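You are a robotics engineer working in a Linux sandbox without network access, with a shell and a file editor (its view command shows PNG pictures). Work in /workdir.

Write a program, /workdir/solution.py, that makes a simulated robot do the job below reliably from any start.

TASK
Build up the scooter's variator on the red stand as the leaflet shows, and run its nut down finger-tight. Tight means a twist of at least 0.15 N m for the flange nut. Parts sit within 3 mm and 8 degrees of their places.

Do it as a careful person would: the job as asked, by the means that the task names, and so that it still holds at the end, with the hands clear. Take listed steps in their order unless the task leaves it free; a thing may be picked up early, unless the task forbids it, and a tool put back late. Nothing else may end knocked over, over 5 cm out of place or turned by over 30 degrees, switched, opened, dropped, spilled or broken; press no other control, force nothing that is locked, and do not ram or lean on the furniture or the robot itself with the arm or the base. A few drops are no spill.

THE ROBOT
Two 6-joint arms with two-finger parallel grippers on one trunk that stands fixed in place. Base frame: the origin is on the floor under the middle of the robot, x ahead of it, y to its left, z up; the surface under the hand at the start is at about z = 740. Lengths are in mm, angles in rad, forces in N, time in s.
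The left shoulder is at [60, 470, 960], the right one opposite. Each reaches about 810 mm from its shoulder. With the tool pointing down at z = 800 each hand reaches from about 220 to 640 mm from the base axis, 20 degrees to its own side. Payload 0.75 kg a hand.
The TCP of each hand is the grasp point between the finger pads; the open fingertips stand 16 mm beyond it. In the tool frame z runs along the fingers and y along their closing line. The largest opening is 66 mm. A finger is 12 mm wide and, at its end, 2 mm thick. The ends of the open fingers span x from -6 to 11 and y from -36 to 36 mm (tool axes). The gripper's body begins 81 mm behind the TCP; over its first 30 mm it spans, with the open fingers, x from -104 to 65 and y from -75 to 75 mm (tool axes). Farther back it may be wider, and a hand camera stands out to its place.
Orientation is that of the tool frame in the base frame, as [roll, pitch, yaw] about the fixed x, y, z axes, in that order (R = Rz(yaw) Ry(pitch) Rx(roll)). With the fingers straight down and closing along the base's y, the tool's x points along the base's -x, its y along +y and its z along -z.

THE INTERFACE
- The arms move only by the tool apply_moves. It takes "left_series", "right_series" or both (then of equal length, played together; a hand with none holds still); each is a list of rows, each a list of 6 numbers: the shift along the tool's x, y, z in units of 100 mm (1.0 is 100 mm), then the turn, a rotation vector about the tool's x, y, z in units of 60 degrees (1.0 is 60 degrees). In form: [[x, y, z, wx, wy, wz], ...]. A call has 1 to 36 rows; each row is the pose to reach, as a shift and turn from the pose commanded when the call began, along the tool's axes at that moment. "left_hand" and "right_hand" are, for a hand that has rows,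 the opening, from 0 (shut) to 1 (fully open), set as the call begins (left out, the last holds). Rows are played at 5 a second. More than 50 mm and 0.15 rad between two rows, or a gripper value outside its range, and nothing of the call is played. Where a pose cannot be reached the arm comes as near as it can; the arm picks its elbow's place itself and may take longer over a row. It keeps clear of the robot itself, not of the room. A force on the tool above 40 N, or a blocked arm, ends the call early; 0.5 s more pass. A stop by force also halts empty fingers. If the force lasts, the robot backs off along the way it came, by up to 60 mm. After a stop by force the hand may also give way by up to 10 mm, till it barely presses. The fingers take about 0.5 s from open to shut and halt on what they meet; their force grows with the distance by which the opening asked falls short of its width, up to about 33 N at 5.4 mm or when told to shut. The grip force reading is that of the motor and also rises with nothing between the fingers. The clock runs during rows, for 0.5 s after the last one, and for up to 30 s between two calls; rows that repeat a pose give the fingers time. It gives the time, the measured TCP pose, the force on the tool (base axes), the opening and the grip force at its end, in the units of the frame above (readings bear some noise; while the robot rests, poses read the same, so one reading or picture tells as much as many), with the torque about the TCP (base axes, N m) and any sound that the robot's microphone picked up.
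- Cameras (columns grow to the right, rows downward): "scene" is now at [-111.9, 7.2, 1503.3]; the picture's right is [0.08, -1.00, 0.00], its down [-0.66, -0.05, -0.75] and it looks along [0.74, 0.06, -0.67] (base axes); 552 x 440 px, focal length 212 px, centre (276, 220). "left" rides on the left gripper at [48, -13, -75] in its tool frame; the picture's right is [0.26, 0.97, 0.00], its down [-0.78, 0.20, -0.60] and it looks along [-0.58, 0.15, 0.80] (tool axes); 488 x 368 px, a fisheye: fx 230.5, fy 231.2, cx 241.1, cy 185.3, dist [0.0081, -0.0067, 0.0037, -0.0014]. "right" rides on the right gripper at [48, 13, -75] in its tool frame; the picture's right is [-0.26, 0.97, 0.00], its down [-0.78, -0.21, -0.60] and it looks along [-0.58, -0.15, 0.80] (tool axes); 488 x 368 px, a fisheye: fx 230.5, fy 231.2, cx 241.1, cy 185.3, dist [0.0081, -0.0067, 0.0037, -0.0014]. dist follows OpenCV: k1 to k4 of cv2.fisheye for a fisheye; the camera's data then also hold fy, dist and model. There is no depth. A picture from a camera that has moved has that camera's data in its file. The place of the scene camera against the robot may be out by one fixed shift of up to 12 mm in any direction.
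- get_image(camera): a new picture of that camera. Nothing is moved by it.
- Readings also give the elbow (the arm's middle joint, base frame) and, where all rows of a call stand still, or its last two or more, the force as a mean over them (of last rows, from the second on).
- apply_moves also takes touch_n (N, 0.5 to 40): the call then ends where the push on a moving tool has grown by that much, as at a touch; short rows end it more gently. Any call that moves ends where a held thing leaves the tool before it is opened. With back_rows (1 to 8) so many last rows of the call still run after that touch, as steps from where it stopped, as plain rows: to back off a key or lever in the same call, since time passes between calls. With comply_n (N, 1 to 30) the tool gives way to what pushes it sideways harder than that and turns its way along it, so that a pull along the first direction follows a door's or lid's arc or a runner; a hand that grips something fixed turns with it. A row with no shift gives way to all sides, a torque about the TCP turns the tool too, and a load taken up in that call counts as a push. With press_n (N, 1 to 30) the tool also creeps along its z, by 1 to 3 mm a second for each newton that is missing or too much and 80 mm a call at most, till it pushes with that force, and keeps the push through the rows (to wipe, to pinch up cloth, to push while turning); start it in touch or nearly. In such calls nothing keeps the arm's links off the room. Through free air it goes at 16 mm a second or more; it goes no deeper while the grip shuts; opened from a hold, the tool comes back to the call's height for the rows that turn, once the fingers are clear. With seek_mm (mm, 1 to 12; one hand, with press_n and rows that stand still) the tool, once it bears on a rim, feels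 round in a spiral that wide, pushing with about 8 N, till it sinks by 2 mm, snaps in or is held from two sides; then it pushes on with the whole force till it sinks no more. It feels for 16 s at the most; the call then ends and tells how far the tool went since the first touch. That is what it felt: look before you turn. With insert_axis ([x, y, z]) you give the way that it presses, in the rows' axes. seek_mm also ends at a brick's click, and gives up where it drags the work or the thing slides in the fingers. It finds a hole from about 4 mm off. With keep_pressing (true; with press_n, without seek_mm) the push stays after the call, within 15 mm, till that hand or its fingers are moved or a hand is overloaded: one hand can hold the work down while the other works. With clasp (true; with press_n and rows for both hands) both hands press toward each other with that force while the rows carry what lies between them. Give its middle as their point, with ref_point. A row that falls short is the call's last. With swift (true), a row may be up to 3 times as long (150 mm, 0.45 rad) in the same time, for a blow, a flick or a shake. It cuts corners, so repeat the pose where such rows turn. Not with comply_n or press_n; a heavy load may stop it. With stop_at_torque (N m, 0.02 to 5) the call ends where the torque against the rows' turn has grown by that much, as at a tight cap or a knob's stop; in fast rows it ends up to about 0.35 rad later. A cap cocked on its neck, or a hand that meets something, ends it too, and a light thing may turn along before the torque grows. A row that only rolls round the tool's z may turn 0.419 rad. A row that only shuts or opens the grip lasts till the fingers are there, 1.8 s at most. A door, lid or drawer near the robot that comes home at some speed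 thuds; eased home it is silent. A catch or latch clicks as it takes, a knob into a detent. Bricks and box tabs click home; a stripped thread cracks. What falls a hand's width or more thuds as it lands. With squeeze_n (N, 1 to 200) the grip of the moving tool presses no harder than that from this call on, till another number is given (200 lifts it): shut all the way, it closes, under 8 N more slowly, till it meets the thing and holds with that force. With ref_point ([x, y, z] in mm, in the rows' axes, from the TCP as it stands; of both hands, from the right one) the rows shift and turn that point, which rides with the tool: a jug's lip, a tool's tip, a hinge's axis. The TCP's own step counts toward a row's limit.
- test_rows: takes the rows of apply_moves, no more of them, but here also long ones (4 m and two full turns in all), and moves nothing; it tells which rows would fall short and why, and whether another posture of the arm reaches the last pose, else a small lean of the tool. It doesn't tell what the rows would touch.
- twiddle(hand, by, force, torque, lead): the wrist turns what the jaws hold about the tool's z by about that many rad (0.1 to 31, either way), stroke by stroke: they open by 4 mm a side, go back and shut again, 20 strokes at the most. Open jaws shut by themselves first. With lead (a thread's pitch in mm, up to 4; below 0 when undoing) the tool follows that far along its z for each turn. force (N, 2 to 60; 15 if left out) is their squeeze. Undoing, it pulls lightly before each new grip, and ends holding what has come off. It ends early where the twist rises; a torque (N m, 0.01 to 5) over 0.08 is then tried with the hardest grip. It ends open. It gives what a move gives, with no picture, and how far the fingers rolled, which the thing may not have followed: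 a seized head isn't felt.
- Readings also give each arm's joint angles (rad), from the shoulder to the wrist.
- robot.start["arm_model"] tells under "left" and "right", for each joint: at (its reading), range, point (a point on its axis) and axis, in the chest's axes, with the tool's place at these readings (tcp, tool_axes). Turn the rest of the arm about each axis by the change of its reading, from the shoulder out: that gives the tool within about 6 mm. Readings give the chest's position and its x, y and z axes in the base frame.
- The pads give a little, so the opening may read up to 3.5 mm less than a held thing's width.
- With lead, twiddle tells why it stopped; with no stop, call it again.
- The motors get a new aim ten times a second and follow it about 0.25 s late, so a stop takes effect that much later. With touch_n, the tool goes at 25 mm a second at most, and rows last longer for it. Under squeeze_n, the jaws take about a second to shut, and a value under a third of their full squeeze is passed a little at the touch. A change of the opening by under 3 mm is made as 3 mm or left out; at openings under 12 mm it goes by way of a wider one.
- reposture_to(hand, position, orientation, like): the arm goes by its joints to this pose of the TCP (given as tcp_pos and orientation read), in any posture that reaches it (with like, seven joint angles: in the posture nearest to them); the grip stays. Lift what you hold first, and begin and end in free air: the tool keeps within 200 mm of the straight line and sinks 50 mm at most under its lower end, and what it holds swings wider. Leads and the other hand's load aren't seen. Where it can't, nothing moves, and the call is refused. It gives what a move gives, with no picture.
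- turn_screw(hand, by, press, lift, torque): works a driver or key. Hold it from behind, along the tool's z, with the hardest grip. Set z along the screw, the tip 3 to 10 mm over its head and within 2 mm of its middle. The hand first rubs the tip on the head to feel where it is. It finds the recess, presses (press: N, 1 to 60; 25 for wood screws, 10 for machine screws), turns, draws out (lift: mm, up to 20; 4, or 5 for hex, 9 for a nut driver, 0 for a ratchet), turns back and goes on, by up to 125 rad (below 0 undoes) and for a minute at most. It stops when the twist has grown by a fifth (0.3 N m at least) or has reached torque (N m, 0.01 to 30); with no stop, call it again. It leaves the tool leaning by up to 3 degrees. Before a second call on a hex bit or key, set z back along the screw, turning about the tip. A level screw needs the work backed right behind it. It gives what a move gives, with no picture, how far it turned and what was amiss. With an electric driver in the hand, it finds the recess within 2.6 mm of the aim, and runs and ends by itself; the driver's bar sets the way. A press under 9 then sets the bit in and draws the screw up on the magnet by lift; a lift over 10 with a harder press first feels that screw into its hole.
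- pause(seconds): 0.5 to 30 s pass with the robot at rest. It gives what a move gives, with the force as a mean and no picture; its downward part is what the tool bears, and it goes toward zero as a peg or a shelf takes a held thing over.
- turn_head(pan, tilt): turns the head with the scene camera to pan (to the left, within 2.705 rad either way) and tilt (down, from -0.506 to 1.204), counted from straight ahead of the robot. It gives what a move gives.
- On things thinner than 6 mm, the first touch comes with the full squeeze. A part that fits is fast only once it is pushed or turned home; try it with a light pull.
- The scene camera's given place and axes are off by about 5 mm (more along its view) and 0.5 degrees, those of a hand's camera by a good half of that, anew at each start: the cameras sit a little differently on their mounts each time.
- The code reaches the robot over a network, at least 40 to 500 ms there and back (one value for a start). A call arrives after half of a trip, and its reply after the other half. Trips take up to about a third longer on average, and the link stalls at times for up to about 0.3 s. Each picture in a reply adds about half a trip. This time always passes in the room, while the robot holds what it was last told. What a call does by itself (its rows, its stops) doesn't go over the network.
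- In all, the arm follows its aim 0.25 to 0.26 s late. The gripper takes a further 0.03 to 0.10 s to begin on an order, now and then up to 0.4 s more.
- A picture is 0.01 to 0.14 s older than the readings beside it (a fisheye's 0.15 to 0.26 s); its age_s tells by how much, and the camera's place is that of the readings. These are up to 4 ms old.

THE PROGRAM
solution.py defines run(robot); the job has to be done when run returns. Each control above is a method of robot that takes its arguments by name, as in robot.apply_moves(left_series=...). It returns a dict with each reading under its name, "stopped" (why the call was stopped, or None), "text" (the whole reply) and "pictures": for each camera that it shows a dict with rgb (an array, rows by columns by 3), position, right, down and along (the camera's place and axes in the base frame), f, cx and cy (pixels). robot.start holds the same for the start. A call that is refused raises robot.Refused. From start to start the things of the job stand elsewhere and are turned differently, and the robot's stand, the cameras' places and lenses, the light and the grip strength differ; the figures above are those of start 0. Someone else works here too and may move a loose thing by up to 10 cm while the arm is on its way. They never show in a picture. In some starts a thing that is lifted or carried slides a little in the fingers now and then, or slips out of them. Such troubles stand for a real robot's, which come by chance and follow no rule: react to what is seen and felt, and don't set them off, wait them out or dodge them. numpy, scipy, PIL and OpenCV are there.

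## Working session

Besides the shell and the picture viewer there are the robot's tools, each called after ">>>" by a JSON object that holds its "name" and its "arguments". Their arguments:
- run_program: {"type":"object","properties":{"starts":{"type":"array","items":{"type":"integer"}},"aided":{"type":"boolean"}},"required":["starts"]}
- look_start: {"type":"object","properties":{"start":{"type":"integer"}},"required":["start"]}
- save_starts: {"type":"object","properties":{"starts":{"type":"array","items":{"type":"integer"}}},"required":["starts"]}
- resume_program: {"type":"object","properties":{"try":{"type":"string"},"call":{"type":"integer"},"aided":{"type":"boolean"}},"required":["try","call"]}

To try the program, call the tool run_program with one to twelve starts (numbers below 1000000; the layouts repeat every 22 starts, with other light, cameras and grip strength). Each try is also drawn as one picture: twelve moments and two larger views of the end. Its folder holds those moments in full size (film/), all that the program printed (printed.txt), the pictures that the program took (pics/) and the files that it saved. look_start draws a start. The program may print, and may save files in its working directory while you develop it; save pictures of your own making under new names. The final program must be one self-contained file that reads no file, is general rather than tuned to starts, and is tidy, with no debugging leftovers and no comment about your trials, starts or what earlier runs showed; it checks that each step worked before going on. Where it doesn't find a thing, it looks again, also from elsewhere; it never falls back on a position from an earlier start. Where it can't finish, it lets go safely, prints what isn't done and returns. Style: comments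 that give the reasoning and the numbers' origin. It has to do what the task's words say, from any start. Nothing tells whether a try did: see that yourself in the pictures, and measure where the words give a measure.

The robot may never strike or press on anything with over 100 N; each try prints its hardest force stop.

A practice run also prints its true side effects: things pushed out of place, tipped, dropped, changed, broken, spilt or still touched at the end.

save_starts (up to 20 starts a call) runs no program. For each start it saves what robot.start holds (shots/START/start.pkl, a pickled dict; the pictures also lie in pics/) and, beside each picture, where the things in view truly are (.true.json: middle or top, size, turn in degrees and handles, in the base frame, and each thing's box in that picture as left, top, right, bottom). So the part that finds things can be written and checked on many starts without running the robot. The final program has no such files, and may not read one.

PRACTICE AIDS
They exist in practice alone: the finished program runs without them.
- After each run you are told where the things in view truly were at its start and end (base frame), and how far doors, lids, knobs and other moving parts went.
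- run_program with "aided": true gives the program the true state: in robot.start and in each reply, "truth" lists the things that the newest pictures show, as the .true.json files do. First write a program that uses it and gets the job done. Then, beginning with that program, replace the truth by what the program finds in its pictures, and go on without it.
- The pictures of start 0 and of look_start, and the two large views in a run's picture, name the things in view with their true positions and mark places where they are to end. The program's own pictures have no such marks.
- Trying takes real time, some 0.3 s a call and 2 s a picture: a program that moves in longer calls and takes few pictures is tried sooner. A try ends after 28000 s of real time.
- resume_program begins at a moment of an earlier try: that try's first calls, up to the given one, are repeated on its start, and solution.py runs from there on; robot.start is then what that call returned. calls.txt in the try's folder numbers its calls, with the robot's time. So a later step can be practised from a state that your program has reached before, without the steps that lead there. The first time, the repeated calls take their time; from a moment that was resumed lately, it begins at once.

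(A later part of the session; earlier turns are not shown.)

```bash
cd /workdir && cat src/d_view.py src/e_arm.py
```

```text
# ---------------------------------------------------------------- pictures

class View:
    """A picture, its camera's pose T, and the solids (shape, pose) known to stand in the way."""

    def __init__(self, picture, T, screens=()):
        self.rgb = np.asarray(picture["rgb"], np.float32)
        self.f = np.array([picture["f"], picture.get("fy", picture["f"])])
        self.c = np.array([picture["cx"], picture["cy"]])
        self.dist = picture.get("dist")
        self.T, self.screens = T, list(screens)
        self.grains = {}

    @property
    def eye(self):
        return self.T[:3, 3]

    def bend(self, angle):
        k, a2 = self.dist, angle * angle
        return 1 + a2 * (k[0] + a2 * (k[1] + a2 * (k[2] + a2 * k[3])))

    def pixel(self, points):
        c = (np.asarray(points, float) - self.eye) @ self.T[:3, :3]
        if self.dist is None:
            return c[..., :2] / c[..., 2:] * self.f + self.c
        r = np.hypot(c[..., 0], c[..., 1]) + 1e-9
        angle = np.arctan2(r, c[..., 2])
        return c[..., :2] * (angle * self.bend(angle) / r)[..., None] * self.f + self.c

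    def ray(self, uv):
        m = (np.asarray(uv, float) - self.c) / self.f
        r = np.linalg.norm(m, axis=-1, keepdims=True) + 1e-9
        angle = np.arctan(r) if self.dist is None else r / self.bend(r / self.bend(r))
        return np.concatenate([m * np.sin(angle) / r, np.cos(angle)], -1) @ self.T[:3, :3].T

    def on_level(self, uv, z):
        d = self.ray(uv)
        return self.eye + d * ((z - self.eye[2]) / np.minimum(d[..., 2:], -1e-3))

    def inside(self, uv, margin=4):
        """In the frame, and within the fisheye's lit circle (1.08 rad from its axis)."""
        size = np.array(self.rgb.shape[1::-1])
        ok = ((uv >= margin) & (uv <= size - 1 - margin)).all(-1)
        if self.dist is not None:
            ok &= np.linalg.norm(uv - self.c, axis=-1) < 1.08 * self.f[0] - margin
        return ok

    def reach(self, rays, solids):
        return first_hit(self.eye, rays, solids)

    def sees(self, points, solids=()):
        d = points - self.eye
        length = np.linalg.norm(d, axis=1)
        near = self.reach(d / length[:, None], self.screens + list(solids))
        return (near > length - 0.7) & self.inside(self.pixel(points))

    def edges(self, shape, T):
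        """The edge points of a posed shape that show, and their directions, in its own frame."""
        points, tangents = shape.edges(carry(inv(T), self.eye))
        world = carry(T, points)
        keep = np.flatnonzero(self.sees(world, [(shape, T)]))
        # An edge within 2.5 px of something in front of it would be mixed up with that outline.
        uv, normal = self.across(world[keep], tangents[keep] @ T[:3, :3].T)
        length = np.linalg.norm(world[keep] - self.eye, axis=1)
        free = np.ones(len(keep), bool)
        for side in (-2.5, 2.5):
            free &= self.reach(self.ray(uv + side * normal), self.screens) > length - 2
        return points[keep[free]], tangents[keep[free]]

    def across(self, points, tangents):
        """Pixels of edge points and the unit vectors across the edges there."""
        uv = self.pixel(points)
        along = unit(self.pixel(points + 0.1 * tangents) - uv)
        return uv, np.c_[along[:, 1], -along[:, 0]]

    def steps(self, uv, normal, span):
        """Offsets across each edge, and the colour step per pixel at each offset."""
        offsets = np.arange(-span - 1, span + 1.01, 0.5)
        grid = uv[:, None] + offsets[None, :, None] * normal[:, None]
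        along = (normal[:, ::-1] * [1, -1])[:, None]
        colour = sum(sample(self.rgb, grid + k * along) for k in (-0.8, 0, 0.8)) / 3
        step = np.linalg.norm(colour[:, 2:] - colour[:, :-2], axis=-1)
        return offsets[1:-1], step

    def grain(self, blur):
        """The direction of the edges near each pixel, as cosine and sine of twice its angle."""
        if blur not in self.grains:
            soft = cv2.GaussianBlur(self.rgb, (0, 0), 0.7)
            gx, gy = (cv2.Sobel(soft, -1, *d, scale=1 / 8) for d in ((1, 0), (0, 1)))
            xx, yy, xy = (gx * gx).sum(2), (gy * gy).sum(2), (gx * gy).sum(2)
            # Steps well over 5 grey levels a pixel all count alike.
            field = np.dstack([xx - yy, 2 * xy]) / (xx + yy + 5 ** 2)[..., None]
            self.grains[blur] = cv2.GaussianBlur(field, (0, 0), blur)
        return self.grains[blur]

    def find_edges(self, uv, normal, span):
        """Offset of the likeliest colour step across each edge, and how clear it is (0 to 1)."""
        offsets, step = self.steps(uv, normal, span)
        a, b, c = step[:, :-2], step[:, 1:-1], step[:, 2:]
        liking = np.sqrt(b) * np.exp(-1.2 * (offsets[1:-1] / span) ** 2) * ((b >= a) & (b > c))
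        pick = np.arange(len(uv)), liking.argmax(1)
        a, b, c = a[pick], b[pick], c[pick]
        found = offsets[1:-1][pick[1]] + 0.25 * (a - c) / np.minimum(a - 2 * b + c, -1e-6)
        # The grain alone gives steps of up to about 4 grey levels.
        return found, np.clip((b - 4) / 12, 0, 1) * (liking[pick] > 0)


def sample(image, uv):
    uv = np.asarray(uv, np.float32)
    if uv.size == 0:
        return np.zeros(uv.shape[:-1] + image.shape[2:], np.float32)
    grid = uv.reshape(len(uv), -1, 2)
    out = cv2.remap(image, grid, None, cv2.INTER_CUBIC, borderMode=cv2.BORDER_REPLICATE)
    return out.reshape(uv.shape[:-1] + image.shape[2:])


def spread(mm, degrees, T=np.eye(4)):
    """Information matrix of a pose known to so many mm and degrees along the axes of T."""
    sigma = np.r_[np.broadcast_to(mm, 3), np.broadcast_to(degrees, 3) * DEG]
    axes = np.kron(np.eye(2), T[:3, :3])
    return axes @ np.diag(sigma ** -2.0) @ axes.T


class Fit:
    """A fitted pose T, the information that the pictures gave on it, and how well they agree."""

    def __init__(self, T, information, agree, count):
        self.T, self.information, self.agree, self.count = T, information, agree, count


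def fit_edges(views, shape, T, prior, spans=(6, 4, 3, 2, 2), expected=None):
    """Pull a shape's edges onto the colour steps near them, held back by a prior on its pose."""
    expected = T if expected is None else expected
    for i, span in enumerate(spans):
        if i % 2 == 0:
            shown = [view.edges(shape, T) for view in views]
        rows, offsets, clear = [], [], []
        for view, (points, tangents) in zip(views, shown):
            world = carry(T, points)
            uv, normal = view.across(world, tangents @ T[:3, :3].T)
            offset, weight = view.find_edges(uv, normal, span)
            push = np.stack([((view.pixel(world + 0.1 * e) - uv) * normal).sum(1) / 0.1
                             for e in np.eye(3)], 1)
            rows.append(np.c_[push, np.cross(world - T[:3, 3], push)])
            offsets.append(offset)
            clear.append(weight)
        J, offset, clear = map(np.concatenate, (rows, offsets, clear))
        d, scale = np.zeros(6), 0.2 * span + 0.1
        for _ in range(4):
            # Neighbouring edge points err alike, so each counts as good to 0.7 px only.
            weight = clear / (1 + ((offset - J @ d) / scale) ** 2) ** 2 / 0.7 ** 2
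            information = J.T @ (J * weight[:, None])
            d = np.linalg.solve(information + prior, J.T @ (weight * offset) + prior @ gap(expected, T))
        T = nudge(T, d)
    agree = (clear * (np.abs(offset - J @ d) < 0.8)).sum() / max(len(offset), 1)
    return Fit(T, information, agree, len(offset))


def likeness(view, shape, poses, blur):
    """How well the shape's edges run along the picture's at each of some neighbouring poses."""
    poses = np.array(poses)
    middle = poses[len(poses) // 2]
    points, tangents = view.edges(shape, middle)
    if len(points) < 8:
        return np.zeros(len(poses))
    keep = np.unique(np.linspace(0, len(points) - 1, 220).astype(int))
    points, tangents = points[keep], tangents[keep]
    normal = view.across(carry(middle, points), tangents @ middle[:3, :3].T)[1]
    doubled = np.c_[normal[:, 0] ** 2 - normal[:, 1] ** 2, 2 * normal[:, 0] * normal[:, 1]]
    uv = view.pixel(np.einsum("kij,nj->kni", poses[:, :3, :3], points) + poses[:, None, :3, 3])
    field = cv2.remap(view.grain(blur), uv.astype(np.float32), None, cv2.INTER_LINEAR)
    return (field * doubled).sum((1, 2)) / len(points)


def sweep(view, shape, T, angle, step=2.5):
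    """The best pose among those that turn T about the eye by up to angle, in steps of pixels."""
    n = int(np.ceil(angle * view.f[0] / step))
    towards = unit(T[:3, 3] - view.eye)
    a = unit(np.cross(towards, view.T[:3, 0]))
    grid = np.mgrid[-n:n + 1, -n:n + 1].reshape(2, -1).T * step / view.f[0]
    turns = Rotation.from_rotvec(grid @ np.array([a, np.cross(towards, a)])).as_matrix()
    poses = np.tile(np.eye(4), (len(grid), 1, 1))
    poses[:, :3, :3] = turns @ T[:3, :3]
    poses[:, :3, 3] = turns @ (T[:3, 3] - view.eye) + view.eye
    score = likeness(view, shape, poses, 0.6 * step)
    return poses[score.argmax()], score.max()


# ---------------------------------------------------------------- arms

SHOULDER = {"left": np.array([60, 470, 960.0]), "right": np.array([60, -470, 960.0])}
# Link lengths and the upper arm's built-in bend, worked out from robot.start["arm_model"].
UPPER, FORE, WRIST, BEND = 305.9, 300.0, 199.7, 0.1974
# Joint ranges of that model, less a margin; the elbow also stays clear of full stretch.
LOWEST = np.array([-2.9, -1.7, 0.42, -2.9, 0.12, -2.93])
HIGHEST = np.array([2.9, 1.2, 2.9, 2.9, 2.12, 2.93])
DOWN = ry(PI)  # fingers straight down, closing along the base's y
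# The middle of the gripper's body. By test_rows, the robot keeps it ahead of x = 250 when low.
BODY = np.array([-30, 0, -110.0])
# Reading minus command (rad) of each joint after it has turned up (row 0) or down (row 1), and
# what the shoulder adds per mm of the wrist's reach. Fitted to readings; good to about 1 mm.
LAG = np.array([[-1.3, -7.9, -0.5, -0.7, -1.8, -2.3], [1.6, 2.3, 13.5, 2.7, 3.5, 0.5]]) * 1e-3
SAG = np.array([[0, 0.026, 0, 0, 0, 0], [0, 0.093, 0, 0, 0, 0]]) * 1e-3


def forward(hand, q):
    upper = pose(SHOULDER[hand]) @ rz(q[0])
    elbow = carry(upper @ ry(q[1] + BEND), UPPER * UP)
    fore = pose(elbow) @ rz(q[0]) @ ry(q[1] + q[2]) @ shift(z=FORE)
    return fore @ rz(q[3]) @ ry(q[4]) @ rz(q[5]) @ shift(z=WRIST)


def backward(hand, T):
    """The six joint angles for a tool pose, elbow up; None where it is out of reach."""
    w = T[:3, 3] - WRIST * T[:3, 2] - SHOULDER[hand]
    d = norm(w)
    if not 100 < d < UPPER + FORE:
        return None
    swing, slope = heading(w), np.arctan2(norm(w[:2]), w[2])
    lift = slope - np.arccos((UPPER ** 2 + d * d - FORE ** 2) / (2 * UPPER * d)) - BEND
    fold = slope + np.arccos((FORE ** 2 + d * d - UPPER ** 2) / (2 * FORE * d)) - lift
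    M = (rz(swing) @ ry(lift + fold))[:3, :3].T @ T[:3, :3]
    return np.array([swing, lift, fold, heading(M[:, 2]), np.arccos(np.clip(M[2, 2], -1, 1)),
                     np.arctan2(M[2, 1], -M[2, 0])])


def within(q, margin=0.0):
    return q is not None and bool(np.all(q > LOWEST + margin) and np.all(q < HIGHEST - margin))


def jacobian(hand, q):
    T = forward(hand, q)
    return np.stack([gap(forward(hand, q + 1e-4 * e), T) / 1e-4 for e in np.eye(6)], 1)


def camera_pose(picture):
    u, _, v = np.linalg.svd(np.c_[picture["right"], picture["down"], picture["along"]])
    return pose(picture["position"], u @ v)


class Arm:
    """One arm, moved in true poses: the joints' offsets and their friction are allowed for."""

    def __init__(self, robot, hand):
        self.robot, self.hand = robot, hand
        self.side = 1 if hand == "left" else -1
        self.held = None  # (shape, its pose in the tool's frame)
        self.note(robot.start)
        self.command, self.command_known = self.read, False
        self.extra_lag = np.zeros((2, 6))  # what the last free moves showed beyond LAG and SAG
        # True minus read joint angles, and the gripper's shift off the wrist's axis: calibrate().
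        self.offset, self.flange = np.zeros(6), np.zeros(2)
        picture = robot.start["pictures"][hand]
        self.mount = self.told_mount = inv(forward(hand, self.read)) @ camera_pose(picture)
        self.mat = None  # the bench mat's colour as this camera shows it

    def note(self, reply):
        self.reply = reply
        R = Rotation.from_euler("xyz", reply[self.hand + "_orientation"]).as_matrix()
        self.read = backward(self.hand, pose(reply[self.hand + "_tcp_pos"], R))
        self.width = reply[self.hand + "_width"]
        if reply.get("stopped"):
            print(f"{self.hand} arm stopped: {reply['stopped']}")
            self.command, self.command_known = self.read, False
        if self.held and self.width < 4:
            self.held = None
            raise Trouble(f"a part has slipped out of the {self.hand} hand")

    @property
    def q(self):
        return self.read + self.offset

    @property
    def tool(self):
        return self.at(self.q)

    def at(self, q):
        return forward(self.hand, q) @ shift(*self.flange)

    def joints(self, T, margin=0.0):
        """True joint angles for a true tool pose; None where the arm cannot take it."""
        x, _, z = carry(T, BODY)
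        if x < 257 + 100 * margin and z < 930:
            return None
        q = backward(self.hand, T @ shift(*-self.flange))
        return q if q is not None and within(q - self.offset, margin) else None

    def lag(self, q):
        reach = UPPER * np.sin(q[1] + BEND) + FORE * np.sin(q[1] + q[2])
        return LAG + SAG * reach + self.extra_lag

    def anchor(self):
        """Rows count from the last command, which a stop or a press leaves unknown.

        It is set anew in the middle of each joint's friction, so that the arm stays where it is.
        """
        if self.command_known:
            return
        self.command = self.read
        for q in self.read - self.lag(self.read).mean(0), self.read:
            T = forward(self.hand, q)
            try:
                reply = self.robot.reposture_to(
                    hand=self.hand, position=T[:3, 3].tolist(),
                    orientation=Rotation.from_matrix(T[:3, :3]).as_euler("xyz").tolist(),
                    like=self.reply[self.hand + "_joint angles"])
            except self.robot.Refused:
                continue
            self.command, self.command_known = q, True
            return self.note(reply)

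    def send(self, commands, opening=None, **options):
        """Play joint commands as rows, in as many calls as they need. False after a stop."""
        if opening is not None:
            options[self.hand + "_hand"] = float(np.clip(opening / 66, 0, 1))
        while commands:
            start = inv(forward(self.hand, self.command))
            rows = [gap(start @ forward(self.hand, q), np.eye(4)) for q in commands[:36]]
            # A rotation vector jumps at half a turn, so a call ends before that.
            n = next((i for i, row in enumerate(rows) if norm(row[3:]) > 2.8), len(rows))
            rows = np.array(rows[:n]) / [100, 100, 100, PI / 3, PI / 3, PI / 3]
            self.command, commands = commands[n - 1], commands[n:]
            self.note(self.robot.apply_moves(**{self.hand + "_series": rows.tolist()}, **options))
            if self.reply["stopped"]:
                return False
        return True

    def follow(self, path, step=36.0, free=True, **options):
        """Run through true joint positions, leading each joint's command by its friction."""
        if not path:
            return False
        self.anchor()
        if step > 20:  # a long way; what was learnt here holds less at its end
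            self.extra_lag /= 2
        commands, here, way = [self.command], self.read, np.full(6, -1)
        for q in np.array(path) - self.offset:
            moving = np.abs(q - here) > 1.2e-3  # less is lost in the readings' noise
            way = np.where(moving, q < here, way)
            here = np.where(moving, q, here)
            last = commands[-1]
            aim = np.where(moving, q - self.lag(q)[way, range(6)], last)
            # Rows may be 50 mm and 0.15 rad long.
            for n in itertools.count(1):
                stops = [last + (aim - last) * i / n for i in range(n + 1)]
                poses = [forward(self.hand, stop) for stop in stops]
                gaps = [gap(b, a) for a, b in zip(poses, poses[1:])]
                if all(norm(d[:3]) < step and norm(d[3:]) < 0.14 for d in gaps):
                    break
            commands += stops[1:]
        rows = self.braked(commands) if step > 20 else commands[1:]
        done = self.send(rows + commands[-1:], **options)
        _LAGS.append(dict(hand=self.hand, way=way.copy(), read=self.read, command=self.command, commands=np.array(commands), step=step, free=free, done=done, lag=self.lag(self.read), held=bool(self.held), goal=path[-1] - self.offset))  #D
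        if done and free:
            surprise = self.read - self.command - self.lag(self.read)
            surprise *= way == np.array([[0], [1]])
            self.extra_lag = np.clip(self.extra_lag + 0.4 * surprise.clip(-0.012, 0.012), -0.012, 0.012)
        return done

    def braked(self, commands):
        """The same way in rows that shorten toward its end.

        A sudden halt would carry the joints through their friction, up to 17 mm too low.
        """
        rows, left = [], 0.0
        for b, a in zip(commands[::-1], commands[-2::-1]):
            d = gap(forward(self.hand, b), forward(self.hand, a))
            length, done = max(norm(d[:3]), 100 * norm(d[3:])), 0.0
            while done < length:
                rows.append(b + (a - b) * done / length)
                done += 2 + 0.5 * (left + done)
            left += length
        return rows[::-1]

    def line(self, T, start=None, spacing=8.0):
        """Joint positions along the straight line to T, cut short where the reach ends."""
        start = self.tool if start is None else start
        d = gap(T, start)
        n = int(max(norm(d[:3]) / spacing, norm(d[3:]) / 0.1)) + 1
        path = [self.joints(nudge(start, d * (i + 1) / n), -0.07) for i in range(n)]
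        return list(itertools.takewhile(lambda q: q is not None, path))

    def glide(self, T, spacing=8.0, **options):
        """Move straight and slowly; short rows keep the joints calm where they turn back."""
        return self.follow(self.line(T, spacing=spacing), step=10.0, **options)

    def withdraw(self, T):
        """Draw back to T; a part that is left behind may stop the move, so it is taken up again."""
        return any(self.glide(T, free=False) for _ in range(3))

    def settle(self, T, mm=1.2, tries=3):
        """Aim again till the readings agree: each aim scatters by about a millimetre."""
        for _ in range(tries):
            d = gap(T, self.tool)
            if norm(d[:2]) < mm and abs(d[2]) < 1.5 * mm and norm(d[3:]) < 0.6 * mm * DEG:
                break
            if not self.glide(T):
                return False
        return True

    def grip(self, opening, **options):
        self.anchor()
        return self.send([self.command] * 2, opening=opening, **options)

    def press(self, newtons, rows, **options):
        """Bear straight down with a set force; the robot itself moves the command for that."""
        before = self.tool  #D
        done = self.send([self.command] * rows, press_n=newtons,
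                         insert_axis=(-self.tool[2, :3]).tolist(), **options)
        self.command_known = False
        print("   press", newtons, D6(gap(self.tool, before)), self.reply[self.hand + "_wrist_force"])  #D
        return done

    def roll(self, angle, step, **options):
        """Turn the wrist alone, as far as its range goes. False after a stop."""
        angle = np.clip(self.read[5] + angle, LOWEST[5] + 0.05, HIGHEST[5] - 0.05) - self.read[5]
        turns = np.linspace(0, angle, int(abs(angle) / step) + 2)[1:]
        done = self.send([self.command + a * np.eye(6)[5] for a in turns], **options)
        self.command_known &= "press_n" not in options
        return done

    def look(self):
        picture = self.robot.get_image(camera=self.hand)["pictures"][self.hand]
        read = backward(self.hand, camera_pose(picture) @ inv(self.told_mount))
        return HandView(picture, self, read)

    def find_fingers(self, views):
        """The camera sits a few millimetres off its told place; the fingers show by how much."""
        fits = []
        for view in views:
            plain, shape = View(view.picture, self.told_mount), finger_shape(view.width)
            fits.append(max((fit_edges([plain], shape, shift(x, y), spread(4, 0.25),
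                                       (12, 8, 6, 4, 3, 2), np.eye(4))
                             for x in (-3, 0, 3) for y in (-4, 0, 4)), key=lambda fit: fit.agree))
        good = max(fit.agree for fit in fits) - 0.08
        d = np.median([gap(fit.T, np.eye(4)) for fit in fits if fit.agree > good], 0)
        self.mount = inv(nudge(np.eye(4), d)) @ self.told_mount
        print(self.hand, "fingers", d * [1, 1, 1, 57, 57, 57], [round(f.agree, 2) for f in fits])  #D


class HandView(View):
    """A hand camera's picture; its place follows the arm's calibration as that improves."""

    def __init__(self, picture, arm, read):
        super().__init__(picture, None)
        self.picture, self.arm, self.read = picture, arm, read
        self.width, self.held = arm.width, arm.held
        self.fingers = finger_shape(arm.width)
        self.place()
        dev_view(self)  #D

    def place(self):
        self.tool = self.arm.at(self.read + self.arm.offset)
        self.T = self.tool @ self.arm.mount
        self.screens = [(self.fingers, self.tool)]
        if self.held:
            self.screens.append((self.held[0], self.tool @ self.held[1]))
        return self


class Sighting:
    """The stand as one picture showed it, kept in the camera's frame."""

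    def __init__(self, view, fit, stay):
        self.arm, self.read, self.stay = view.arm, view.read, stay
        self.seen = inv(view.T) @ fit.T
        axes = np.kron(np.eye(2), view.T[:3, :3])
        # Beyond the fit's own scatter: the joints' play, and 0.5 % of the range from blur.
        ray = self.seen[:3, 3]
        scatter = axes.T @ np.linalg.inv(fit.information + spread(50, 20)) @ axes
        scatter += np.linalg.inv(spread(0.4, 0.15))
        scatter[:3, :3] += 0.005 ** 2 * np.outer(ray, ray)
        self.whiten = np.linalg.inv(np.linalg.cholesky(scatter))


def calibrate(arms, sightings):
    """Find the arms' errors under which all pictures show one level stand on the bench.

    Returns the stand's pose during its last stay (it gets a new pose each time it is moved).
    """
    stays = sorted({s.stay for s in sightings})

    def camera(s, x):
        errors = x[:16].reshape(2, 8)[arms.index(s.arm)]
        return forward(s.arm.hand, s.read + errors[:6]) @ shift(*errors[6:]) @ s.arm.mount

    def stand(x, stay):
        px, py, yaw = x[16:].reshape(-1, 3)[stays.index(stay)]
        return shift(px, py, TABLE) @ rz(yaw)

    # The readings' 2 to 6 degrees of error lie mostly in the two rolls of the wrist.
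    sigma = np.tile([*np.radians([0.5, 0.4, 0.4, 1.8, 0.8, 3.0]), 1.2, 1.2], 2)

    def misfit(x):
        return np.concatenate([x[:16] / sigma] + [
            s.whiten @ gap(inv(camera(s, x)) @ stand(x, s.stay), s.seen) for s in sightings])

    x = np.concatenate([np.r_[arm.offset, arm.flange] for arm in arms])
    for stay in stays:
        s = [s for s in sightings if s.stay == stay][-1]
        T = camera(s, x) @ s.seen
        x = np.r_[x, T[:2, 3], heading(T[:, 0])]
    x = least_squares(misfit, x, method="lm", max_nfev=6 * len(x)).x
    x = least_squares(misfit, x, loss="soft_l1", x_scale="jac", max_nfev=15).x  # less for outliers
    for arm, errors in zip(arms, x[:16].reshape(2, 8)):
        arm.offset, arm.flange = errors[:6], errors[6:]
    print("calibrated", x[:16] / np.tile([DEG] * 6 + [1, 1], 2), "rms", np.sqrt(np.mean(misfit(x) ** 2)).round(2), len(sightings))  #D
    return stand(x, stays[-1])
```

```bash
cd /workdir && cat src/f_colour.py src/g_bench.py src/h_find.py
```

```text
# ---------------------------------------------------------------- colours

class Colours:
    """The pixels of a hand camera's picture, sorted by their colour against the bench mat's."""

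    def __init__(self, view):
        soft = cv2.GaussianBlur(view.rgb, (0, 0), 0.7)
        logs = np.log(soft + 8)
        red, blue, light = logs[..., 0] - logs[..., 1], logs[..., 2] - logs[..., 1], soft[..., 1]
        rows, columns = np.indices(light.shape)
        uv = np.dstack([columns, rows])
        self.rays = view.ray(uv[::2, ::2])
        self.view = view
        self.open = view.inside(uv, 2) & ~self.covered(view.screens, 2)
        # The mat is the bluest large thing on the bench; ratios to it cancel the colour cast.
        arm, lit = view.arm, self.open & (light > 60)
        if arm.mat is None:
            usual = np.percentile((blue - red)[lit & (view.on_level(uv, TABLE)[..., 0] > 250)], 80)
        else:
            usual = arm.mat[1] - arm.mat[0]
        bluish = lit & (np.abs(blue - red - usual) < 0.09)
        if bluish.sum() > 3000 or arm.mat is None:
            arm.mat = [np.median(c[bluish]) for c in (red, blue, light)]
        red, blue, light = red - arm.mat[0], blue - arm.mat[1], light / arm.mat[2]
        red = np.where(soft[..., 0] > 243, np.maximum(red, 0.23), red)  # overexposure hides red
        self.light = light
        # Measured (red, blue) against the mat: wood (0.38, -0.4; overexposed 0.24, -0.31), rollers
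        # and brass (0.45, -0.8 to -1.4; in a glare 0.25, -0.5), slides (-0.3, -0.7), the stand's
        # foot (1.2, -0.1) and steel (0.18, -0.04).
        self.mat = self.open & (red < 0.1) & (blue > -0.15) & (light > 0.35)
        self.wood = self.open & (red > 0.2) & (red < 0.62) & (blue < -0.27) & (blue > -0.66)
        self.masks = {
            "yellow": (red > 0.15) & (blue < np.minimum(-0.08 - 1.5 * red, -0.45)) & (light > 0.2),
            "green": (red < 0.1) & (blue < -0.22) & (red + blue < -0.42),
            "grey": (red > 0.1) & (red < 0.31) & (blue > -0.22) & (blue < 0.1),
            "red": (red > 0.75) & (blue > -0.4) & (light > 0.15)}
        for mask in self.masks.values():
            mask &= self.open

    def among(self, solids):
        """This picture, for fitting a part that these solids may partly hide."""
        colours = copy.copy(self)
        colours.view = copy.copy(self.view)
        colours.view.screens = self.view.screens + solids
        return colours

    def covered(self, solids, grow=0):
        """The pixels behind which some solids lie, and so many pixels round them."""
        hit = np.isfinite(self.view.reach(self.rays.reshape(-1, 3), solids))
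        hit = np.kron(hit.reshape(self.rays.shape[:2]), np.ones((2, 2), np.uint8))
        return cv2.dilate(hit, np.ones((2 * grow + 1,) * 2, np.uint8)) > 0

    def blobs(self, mask, z):
        """Each patch of a mask: its middle at height z, its area there (mm2), its pixels."""
        count, labels, stats, centres = cv2.connectedComponentsWithStats(mask.astype(np.uint8))
        for i in range(1, count):
            if stats[i, cv2.CC_STAT_AREA] >= 12:
                p = self.view.on_level(centres[i], z)
                scale = norm(p - self.view.eye) / self.view.f[0]
                yield p, stats[i, cv2.CC_STAT_AREA] * scale ** 2, labels == i


# ---------------------------------------------------------------- the bench and what is on it

BOARD = TABLE + 9  # top of the two parts boards
CLOTH = TABLE + 45  # folds of the duster
CELL = 3.0
GRID = np.mgrid[230:800:CELL, -600:600:CELL].transpose(1, 2, 0)
COLOUR = {"boss": "grey", "plate": "grey", "roller": "yellow", "nut": "yellow", "slide": "green"}
LUMP = Shape(3.0)  # stands in for a small thing that has not been looked at closely
LUMP.tube(0, 14, -12, 12)


class Part:
    def __init__(self, colour, T, kind=None):
        self.colour, self.T, self.kind = colour, T, kind
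        self.failures = self.laid = 0
        self.misses = []  # tool poses at which the fingers shut and did not get it

    @property
    def p(self):
        return self.T[:3, 3]

    @property
    def solid(self):
        return SHAPES.get(self.kind, LUMP), self.T

    def like_a_miss(self, tool):
        """For each miss, whether this grasp comes and closes within 20 degrees of it."""
        return [tool[:3, 2] @ T[:3, 2] > 0.94 and abs(tool[:3, 1] @ T[:3, 1]) > 0.94
                for T in self.misses]


@functools.lru_cache(None)
def gripper_points(opening):
    """Points on the gripper (tool frame) and the room each needs beyond the fingertips'."""
    points = []
    for back in 0, 2, 4.5, 8, 12, 17, 24, 32, 41, 51, 62, 77:
        xs = np.linspace(-1.2 - 0.36 * back, 8.5 + 0.21 * back + 6 * (back > 55), 5)
        ys = opening / 2 + np.linspace(0.08 * back, min(2.8 + 0.42 * back, 27), 3)
        points += itertools.product(xs, np.r_[ys, -ys], [15.7 - back])
    # The body as the task gives it, the camera in front of it and the wrist behind it.
    points += itertools.product(np.linspace(-104, 65, 13), np.linspace(-75, 75, 11), [-81])
    points += itertools.product(np.linspace(-104, 65, 7), np.linspace(-75, 75, 7), [-111])
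    points += itertools.product((35, 48, 61), (-28, -14, 0, 14, 28), [-68])
    points = np.r_[np.array(points), ring(50, -140, 16), ring(50, -175, 16)]
    return points, np.clip((8 - points[:, 2]) / 20, 0, 4)


class Bench:
    def __init__(self):
        self.stand = None
        self.fitted = []  # (kind, pose in the stand's frame) of what is already built in
        self.parts = []
        self.heights = np.full(GRID.shape[:2], TABLE)
        self.fixtures = []  # the leaflet, once it is seen
        self.decoys = []  # places where something looked like a steel part only from afar

    def floor(self, points):
        cell = np.round((np.asarray(points)[..., :2] - GRID[0, 0]) / CELL).astype(int)
        cell = np.clip(cell, 0, np.array(self.heights.shape) - 1)
        return self.heights[cell[..., 0], cell[..., 1]]

    def from_stud(self, p):
        return np.inf if self.stand is None else norm((p - self.stand[:3, 3])[:2])

    def at_stand(self, part):
        """Whether a loose part may be lying on the pulley or leaning against it."""
        return bool(self.from_stud(part.p) < RIM + part.solid[0].radius - 6)

    def seats(self, kind):
        return [T for other, T in self.fitted if other == kind]

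    def floors(self, p, radius):
        """The levels that a thing at p may be resting on."""
        if self.from_stud(p) < RIM:  # the plate, or else the pulley's floor and its walls
            return TABLE + np.array([55.5] if self.seats("plate") else [31, 38])
        levels = np.minimum(self.floor(p + ring(radius, 0, 12)), BOARD)
        on_foot = self.stand is not None and np.abs(carry(inv(self.stand), p)[:2]).max() < 70
        return np.unique(np.r_[levels, [TABLE + 11] * bool(on_foot)])

    def assembly(self):
        if self.stand is None:
            return []
        return [(STAND, self.stand)] + [(SHAPES[kind], self.stand @ T) for kind, T in self.fitted]

    def solids(self, but=None):
        return self.fixtures + self.assembly() + [p.solid for p in self.parts if p is not but]

    def room(self, points, margins, solids):
        """The least distance of some points from everything, less their margins."""
        floor = self.floor(points)
        # Pegs and rails stand up to 8 mm over the boards; only fingertips are let that low.
        room = points[:, 2] - floor - 2 * margins * (floor == BOARD)
        for shape, T in solids:
            near = np.flatnonzero(((points - T[:3, 3]) ** 2).sum(1) < (shape.radius + 25) ** 2)
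            if len(near):
                room[near] = np.minimum(room[near], shape.distance(carry(inv(T), points[near])))
        return (room - margins).min()

    def clearance(self, tool, opening, solids=None, held=None):
        points, margins = gripper_points(round(opening))
        if held:
            corners = carry(held[1], held[0].corners)
            points, margins = np.r_[points, corners], np.r_[margins, np.zeros(len(corners))]
        return self.room(carry(tool, points), margins, self.solids() if solids is None else solids)

    def chart(self, pictures):
        """Map the boards and the duster from pictures sorted by colour."""
        cells = np.dstack([GRID, np.full(GRID.shape[:2], BOARD)])
        mat, wood, cloth = np.zeros((3, *GRID.shape[:2]))
        for colours in pictures:
            view = colours.view
            uv = view.pixel(cells).astype(np.float32)
            near = np.linalg.norm(cells - view.eye, axis=-1) < 420
            free = ~colours.covered(self.fixtures + self.assembly(), 2)
            yellow = np.zeros_like(free)
            for _, area, pixels in colours.blobs(colours.masks["yellow"], BOARD):
                if area > 1800:  # more than three rollers side by side
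                    yellow |= pixels
            for votes, mask in (mat, colours.mat), (wood, colours.wood), (cloth, yellow):
                votes += near * cv2.remap((mask & free).astype(np.uint8), uv, None, cv2.INTER_NEAREST)
        self.heights[:] = TABLE
        for votes, height in (wood - mat - cloth, BOARD), (cloth - mat - wood, CLOTH):
            mask = ndimage.binary_opening(votes > 0, iterations=2).astype(np.uint8)
            for outline in cv2.findContours(mask, cv2.RETR_EXTERNAL, cv2.CHAIN_APPROX_SIMPLE)[0]:
                # Parts leave holes in a board's picture, but a board is convex.
                outline = cv2.convexHull(outline) if height == BOARD else outline
                if cv2.contourArea(outline) * CELL ** 2 > 1500:
                    cv2.fillPoly(self.heights, [outline], height)

    def find_leaflet(self, pictures):
        """The leaflet stands on the front edge of the one large pale patch behind the stand."""
        edge = []
        for colours in pictures:
            paper = colours.masks["grey"] & (colours.light > 1.0) & ~colours.covered(self.assembly(), 3)
            for _, area, pixels in colours.blobs(ndimage.binary_opening(paper, iterations=2), TABLE):
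                x, y, _ = colours.view.on_level(np.argwhere(pixels)[:, ::-1], TABLE).T
                for strip in range(-450, 450, 10):
                    near = x[(np.abs(y - strip) < 5) & (x > 560) & (x < 850)]
                    if area > 20000 and len(near) > 5:
                        edge.append((near.min(), strip))
        if len(edge) < 20:
            return

        def on_line(angle):
            ahead = np.array(edge) @ [np.cos(angle), np.sin(angle)]
            near = np.abs(ahead - ahead[:, None]) < 4
            return near[near.sum(1).argmax()]

        angle = max(np.radians(np.arange(-15, 15.1, 0.5)), key=lambda a: on_line(a).sum())
        x, y = (np.array(edge)[on_line(angle)] @ rz(angle)[:2, :2]).T
        leaflet = Shape(3.0)  # it leans back by more than 1 in 4
        leaflet.block([(back, end, z) for end in (y.min() - 5, y.max() + 5)
                       for back, z in ((0, 0), (75, 300), (190, 0))])
        # Its lowest strip is in shadow, so it begins some 4 mm before its pale patch does.
        self.fixtures = [(leaflet, rz(angle) @ shift(np.median(x) - 4, 0, TABLE))]
        print("leaflet", angle / DEG, np.median(x), y.min(), y.max())  #D

    def in_bounds(self, p):
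        return (GRID[0, 0, 0] < p[0] < 780 and abs(p[1]) < 540
                and (self.floor(p + ring(8, 0, 6)) < CLOTH).all())


# ---------------------------------------------------------------- finding things in pictures

# The ways each part can rest: which of its own directions points up, and how many quarter
# turns it is from the way it goes in.
RESTS = {"boss": [((0, 0, 1), 0), ((1, 0, 0), 1)],
         "roller": [((1, 0, 0), 0), ((0, 0, 1), 1)],
         "plate": [((0, 0, 1), 0)],
         "nut": [((0, 0, 1), 0), ((0, 1, 0.2), 1), ((0, 0, -1), 2)],
         "slide": [((0, 0, 1), 0), ((1, 0, 0), 1), ((-1, 0, 0), 1), ((0, 1, 0), 1),
                   ((0, -1, 0), 1), ((0, 0, -1), 2)]}
# The turn about its own z after which a part looks the same.
SYMMETRY = {"boss": 0, "roller": 0, "plate": 120 * DEG, "nut": 60 * DEG, "slide": 2 * PI}


def upright(up):
    """The least turn that makes this direction point up."""
    up = unit(up)
    axis = np.cross(up, UP) if abs(up[2]) < 0.9999 else np.array([1.0, 0, 0])
    return turn(unit(axis) * np.arccos(np.clip(up[2], -1, 1)))


def attitudes(kind, ups, step):
    """All the different looks of a part with one of these directions up, step apart."""
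    for up in ups:
        if abs(unit(up)[2]) > 0.9999:
            period = SYMMETRY[kind]
        else:
            period = PI if SYMMETRY[kind] == 0 and up[2] == 0 else 2 * PI
        for yaw in np.arange(0, period + 1e-6 - step / 2 * (period > 0), step):
            yield rz(yaw) @ upright(up)


def askew(kind):
    """Directions that may point up when a part leans on something."""
    if SYMMETRY[kind] == 0:
        return [(np.sin(a), 0, np.cos(a)) for a in np.radians([22, 45, 68])]
    if kind == "slide":
        return [up for up in itertools.product((-1, 0, 1), repeat=3) if np.abs(up).sum() > 1]
    tilts = [11] if kind == "plate" else [22, 45]
    turns = np.arange(0, SYMMETRY[kind] - 0.01, 30 * DEG)
    return [(np.sin(a) * np.cos(b), np.sin(a) * np.sin(b), np.cos(a))
            for a in np.radians(tilts) for b in turns]


def foot(shape, T):
    """How far a posed shape reaches below its origin."""
    return -(shape.corners @ T[2, :3]).min()


def overlap(colours, kind, T):
    """The share of the part's outline, and of the band round it, that has the right colour."""
    if kind == "boss":  # it mirrors whatever is round it
        return 1.0
    view, shape = colours.view, SHAPES[kind]
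    uv = view.pixel(carry(T, shape.corners))
    low = np.maximum(uv.min(0).astype(int) - 4, 0)
    high = np.minimum(uv.max(0).astype(int) + 6, view.rgb.shape[1::-1])
    if (high - low < 3).any():
        return 0.0
    window = np.s_[low[1]:high[1], low[0]:high[0]]
    rays = view.ray(np.dstack(np.mgrid[window][::-1]).reshape(-1, 2))
    hit = view.reach(rays, [(shape, T)]) < view.reach(rays, view.screens)
    hit = hit.reshape(high[::-1] - low[::-1])
    hit, mask = map(ndimage.binary_fill_holes, (hit, colours.masks[COLOUR[kind]][window]))
    counted = ndimage.binary_dilation(hit, iterations=4) & colours.open[window]
    return (hit & mask & counted).sum() / (((hit | mask) & counted).sum() + 10)


def refit(colours, kind, T, prior, spans=(4, 3, 3, 2, 2)):
    """The fit near T, with a score from 0 to 1 for edges and colour together."""
    fit = fit_edges([colours.view], SHAPES[kind], T, prior, spans)
    fit.kind = kind
    fit.score = fit.agree * overlap(colours, kind, fit.T) * min(fit.count / 30, 1)
    return fit


def hypotheses(colours, kind, uv, floors, ups, loose, keep=6):
    """The best fits of a part that shows at pixel uv and touches one of these floors."""
    view, shape = colours.view, SHAPES[kind]
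    found = []
    for R in attitudes(kind, ups, 8 * DEG if kind == "plate" else 20 * DEG):
        for floor in floors:
            z = floor + foot(shape, R)
            T = pose(view.on_level(uv, z)) @ R
            # A patch's middle is off the part's by up to half the part's size.
            angle = (0.7 if kind == "boss" else 0.3) * shape.radius / norm(T[:3, 3] - view.eye)
            T, score = sweep(view, shape, T, angle, max(1.5, angle * view.f[0] / 6))
            found.append((score, pose(view.on_level(view.pixel(T[:3, 3]), z), T[:3, :3])))
    found.sort(key=lambda item: -item[0])
    prior = spread((5, 5, 4), (12, 12, 15)) if loose else spread((5, 5, 1.2), (2, 2, 15))
    spans = (6, 5, 4, 3, 2, 2) if loose else (4, 3, 3, 2, 2)
    return [refit(colours, kind, T, prior, spans) for _, T in found[:keep]]


def recognise(colours, kinds, p, bench, thorough=True):
    """What lies at p, and how: fits, best first."""
    uv, fits = colours.view.pixel(p), []
    for kind in kinds:
        floors = bench.floors(p, SHAPES[kind].radius + 3)
        fits += hypotheses(colours, kind, uv, floors, [up for up, _ in RESTS[kind]], kind == "plate")
    if thorough and (len(floors) > 1 or max(fit.score for fit in fits) < 0.6):
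        for kind in kinds:
            for fit in hypotheses(colours, kind, uv, floors[:1] + 2, askew(kind), True):
                fit.score *= 1 if kind == "plate" else 0.92  # the freer fit must earn its place
                fits.append(fit)
    return sorted(fits, key=lambda fit: -fit.score)


def track(colours, kind, T, mm=4.0):
    """The fit of a part that lies within so many millimetres of T, at the same height."""
    view = colours.view
    found = sweep(view, SHAPES[kind], T, mm / norm(T[:3, 3] - view.eye), 1.5)[0]
    T = pose(view.on_level(view.pixel(found[:3, 3]), T[2, 3]), T[:3, :3])
    return refit(colours, kind, T, spread((3, 3, 1.2), (2.5, 2.5, 8)))


def cross_check(pictures, fit):
    """A fit made good in several pictures at once, which also tells its height."""
    joint = fit_edges([colours.view for colours in pictures], SHAPES[fit.kind], fit.T,
                      spread(3, (4, 4, 8)), (5, 4, 3, 3, 2))
    # From one picture to the next the camera's pose errs by about 0.7 mm.
    each = [refit(colours, fit.kind, joint.T, spread(0.7, 1.5), (3, 2, 2)) for colours in pictures]
    joint.kind = fit.kind
    joint.score = np.average([one.score for one in each], weights=[one.count + 1 for one in each])
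    return joint


def alike(a, b):
    """Whether two fits show the same part lying the same way in the same place."""
    if a.kind != b.kind or norm((a.T - b.T)[:3, 3]) > 5:
        return False
    turns = [gap(a.T @ spin, b.T)[3:] for spin in lookalikes(a.kind)]
    return min(map(norm, turns)) < 25 * DEG


def lookalikes(kind):
    """The turns that leave a part as it was (every 15 degrees, for a round one)."""
    if SYMMETRY[kind]:
        return [rz(a) for a in np.arange(0, 2 * PI - 0.01, SYMMETRY[kind])]
    return [rz(a) @ rx(flip) for a in np.radians(range(0, 360, 15)) for flip in (0, PI)]


def distinct(fits, most=3):
    """The best fits that differ from each other."""
    kept = []
    for fit in sorted(fits, key=lambda fit: -fit.score):
        if len(kept) < most and not any(alike(fit, other) for other in kept):
            kept.append(fit)
    return kept


def resting(view, fit, bench):
    """A fit's pose as the grasps need it: not sunk into the bench, and a round part's x level."""
    T, shape = fit.T, SHAPES[fit.kind]
    # Blur makes a small part look smaller, and so up to 4 mm farther away.
    lowest = bench.floors(T[:3, 3], shape.radius + 3)[0] - 1 + foot(shape, T)
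    if 0 < lowest - T[2, 3] < 5:
        T = pose(view.on_level(view.pixel(T[:3, 3]), lowest), T[:3, :3])
    return levelled(fit.kind, T)


def levelled(kind, T):
    if SYMMETRY[kind] or abs(T[2, 2]) > 0.97:
        return T
    x = unit(np.cross(UP, T[:3, 2]))
    return pose(T[:3, 3], np.c_[x, np.cross(T[:3, 2], x), T[:3, 2]])


def patches(colours, bench, colour, but=None):
    """The patches of a colour that nothing known accounts for: middle, area, and if it is whole."""
    view = colours.view
    # A stray yellow or green part also shows on the stand or the plate, or before the leaflet.
    bare = [LUMP]
    if colour != "grey":
        bare += [STAND, SHAPES["plate"]] + [shape for shape, _ in bench.fixtures]
    known = [solid for solid in bench.solids(but) if solid[0] not in bare]
    mask = colours.masks[colour] & ~colours.covered(known, 3)
    # Grey also arises where wood and mat blur together, but only a pixel or two wide.
    if colour == "grey":
        mask = cv2.morphologyEx(mask.astype(np.uint8), cv2.MORPH_OPEN, np.ones((3, 3), np.uint8))
    cut = ndimage.binary_dilation(~colours.open, iterations=2)
    for p, area, pixels in colours.blobs(mask, BOARD + 4):
        ray, length = unit(p - view.eye), norm(p - view.eye)
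        if view.reach(ray[None], bench.fixtures)[0] < length:  # it is only printed on the leaflet
            continue
        nearer = min(view.reach(ray[None], bench.assembly())[0] - 8, length)
        p, area = view.eye + nearer * ray, area * (nearer / length) ** 2
        if area > 90 and bench.in_bounds(p) and nearer < 400:
            yield p, area, not (pixels & cut).any()


def note_small_parts(pictures, bench):
    """List the yellow and green things, each where its nearest picture shows it."""
    for colour in "yellow", "green":
        seen = [(norm(p - colours.view.eye), p, colours.view) for colours in pictures
                for p, area, whole in patches(colours, bench, colour) if whole and area < 1800]
        for distance, p, view in sorted(seen, key=lambda item: item[0]):
            if all(norm(np.cross(part.p - view.eye, unit(p - view.eye))) > 11 + 0.02 * distance
                   for part in bench.parts if part.colour == colour):
                if bench.from_stud(p) > RIM:
                    p = view.on_level(view.pixel(p), min(bench.floor(p), BOARD) + 8)
                bench.parts.append(Part(colour, pose(p)))


def forget_missing(colours, bench):
    """Strike off the yellow and green things that a close picture ought to show, and does not."""
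    view = colours.view
    for part in list(bench.parts):
        points = part.p + np.r_[ring(4, 0, 6), ring(9, 0, 12)]
        if part.colour != "grey" and norm(part.p - view.eye) < 230 \
                and view.sees(points, bench.solids(part)).all():
            u, v = view.pixel(points).round().astype(int).T
            if colours.open[v, u].all() and not colours.masks[part.colour][v, u].any():
                print("  forgetting", part.kind or part.colour, part.p, "in view", view.index)  #D
                bench.parts.remove(part)


def note_steel_part(pictures, bench, kind):
    """The plate and the boss are grey like much else, so their edges have to show as well."""
    least, most = (3000, 14000) if kind == "plate" else (90, 1800)
    seen = [(norm(p - colours.view.eye) + 150 * (not whole), p, colours) for colours in pictures
            for p, area, whole in patches(colours, bench, "grey") if least < area < most]
    tried, best = [], (0.25, None)
    for _, p, colours in sorted(seen, key=lambda item: item[0]):
        if sum(norm(p - other) < 25 for other in tried) >= 2 or best[0] > 0.55:
            continue
        tried.append(p)
        for fit in recognise(colours, [kind], p, bench, kind == "plate")[:2]:
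            views = [c.view for c in pictures if norm(c.view.eye - p) < 380
                     and c.view.sees(fit.T[None, :3, 3], bench.assembly())[0]]
            support = sorted(sweep(view, SHAPES[kind], fit.T, 0.012, 1.5)[1] for view in views)
            score = np.sqrt(fit.score * max(sum(support[-3:]), 0) / 3)
            score *= 0.6 ** sum(norm(fit.T[:3, 3] - decoy) < 25 for decoy in bench.decoys)
            print("  ", kind, P6(fit.T), "%.2f %.2f" % (fit.score, score), np.round(support, 2).tolist())  #D
            best = max(best, (score, fit.T), key=lambda item: item[0])
    if best[1] is not None:
        bench.parts.append(Part("grey", best[1], kind))


def lying_ways(bench, shape, starts, span):
    """Poses in which a round part may come to rest within span of the stud.

    It is put down at places 11 mm apart, and tipped this way and that while it sinks by it.
    """
    stud = bench.stand[:3, 3]
    cells = stud + np.mgrid[-200:200:2, -200:200:2, 30:31].reshape(3, -1).T
    eye = stud + 1e4 * UP
    tops = eye[2] - first_hit(eye, unit(cells - eye), bench.assembly())
    tops = ndimage.maximum_filter(np.maximum(tops, bench.floor(cells)).reshape(200, 200), 2)
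    points = np.concatenate([ring(r, z, int(r) + 4) for r_in, r_out, z0, z1 in shape.tubes
                             for r in np.arange(r_out, r_in, -7)
                             for z in np.linspace(z0, z1, int((z1 - z0) / 7) + 2)])
    places = [p for p in itertools.product(range(-132, 133, 11), repeat=2) if norm(p) < span]
    R = np.array([T[:3, :3] for T in starts] * len(places))
    places = np.repeat(places, len(starts), 0)

    def heights(R):
        x, y, z = (R @ points.T).swapaxes(0, 1)
        i, j = (((d + places[:, k, None] + 201) / 2).astype(int) for k, d in enumerate((x, y)))
        return (tops[i, j] - z).max(1)

    z = heights(R)
    for k, angle in enumerate(np.geomspace(0.25, 0.03, 50)):
        tipped = turn(angle * rz(2.4 * k)[:3, 0])[:3, :3] @ R
        lower = heights(tipped)
        R[lower < z], z = tipped[lower < z], np.minimum(z, lower)
    return [pose(np.r_[stud[:2] + p, height], attitude) for p, height, attitude in zip(places, z, R)]


def rummage(pictures, bench, kind):
    """The best fit of the plate or the boss on or against the stand, which is as grey as they."""
    pictures = [colours.among(bench.assembly()) for colours in pictures]
    views = [colours.view for colours in pictures]
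    if kind == "plate":
        shape, starts, span = DISC, [np.eye(4)], RIM + 65
    else:
        shape, starts, span = SHAPES[kind], [*attitudes(kind, [UP, (1, 0, 0)], 18 * DEG)], RIM + 35
    found = []
    for T in lying_ways(bench, shape, starts, span):
        swept = [sweep(view, shape, T, 6 / norm(T[:3, 3] - view.eye), 2) for view in views]
        found.append((sum(score for _, score in swept), max(swept, key=lambda item: item[1])[0]))
    fits = []
    for _, T in sorted(found, key=lambda item: -item[0])[:40]:
        fit = fit_edges(views, shape, T, spread(6, 10), (8, 6, 5, 4, 3, 3))
        if kind == "plate":
            fit.T = max((fit.T @ rz(a * DEG) for a in range(0, 120, 5)), key=lambda T: sum(
                likeness(view, SHAPES[kind], [T], 1.2)[0] for view in views))
        fit.kind = kind
        if not any(alike(fit, other) for other in fits):
            fits.append(cross_check(pictures, fit))
    print("  rummage", [("%.2f" % f.score, P6(f.T)) for f in distinct(fits)])  #D
    return max(fits, key=lambda fit: fit.score)


def sight_stand(view, T, screens=(), search=0.0):
    """Fit the stand near T; search is how far (rad) it may be off in the picture."""
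    view = copy.copy(view)
    view.screens = view.screens + list(screens)
    if not search:
        return fit_edges([view], STAND, T, spread(3, 1.5), (4, 3, 2, 2))
    away = T[:3, 3] - view.eye
    starts = [sweep(view, STAND, pose(farther * search * away) @ T @ rz(a * search), search)
              for a in (-0.5, 0, 0.5) for farther in (-0.3, 0, 0.3)]
    starts.sort(key=lambda item: -item[1])
    fit = max((fit_edges([view], STAND, T, spread(15, 5), (6, 4, 4, 3, 3, 2, 2, 2))
               for T, _ in starts[:3]), key=lambda fit: fit.agree)
    # From far off, the first fit may stop short.
    return sight_stand(view, fit.T, search=2 * DEG) if search > 4 * DEG else fit


def discover_stand(colours):
    """The stand's pose from one picture, but for half a turn; None if it does not show."""
    view = colours.view
    red = np.concatenate([np.zeros((0, 2))] + [
        np.argwhere(pixels)[:, ::-1] for p, area, pixels in colours.blobs(colours.masks["red"], TABLE + 11)
        if area > 300 and 250 < p[0] < 720 and abs(p[1]) < 400])
    if len(red) < 150:
        return None
    corners = view.on_level(red, TABLE + 11)[:, :2]
    middle = (np.percentile(corners, 1, 0) + np.percentile(corners, 99, 0)) / 2
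    T = shift(*middle, TABLE)
    # Before the arm is calibrated, the bench may seem over a centimetre higher or lower.
    for step, blur in (6, 2.5), (2, 1.2):
        grid = np.mgrid[-13:14, -13:14, -2:3].reshape(3, -1).T * [step, step, 0.8 * step + 2]
        poses = [shift(*d) @ T for d in grid]
        T = poses[likeness(view, ROUND, poses, blur).argmax()]
    T = fit_edges([view], ROUND, T, spread(10, 3), (4, 4, 3, 3)).T
    turns = sorted(((likeness(view, STAND, [T @ rz(a)], 1.5)[0], a)
                    for a in np.radians(range(0, 180, 3))), reverse=True)
    return max((fit_edges([view], STAND, T @ rz(a), spread(10, 4)) for _, a in turns[:4]),
               key=lambda fit: fit.agree)
```

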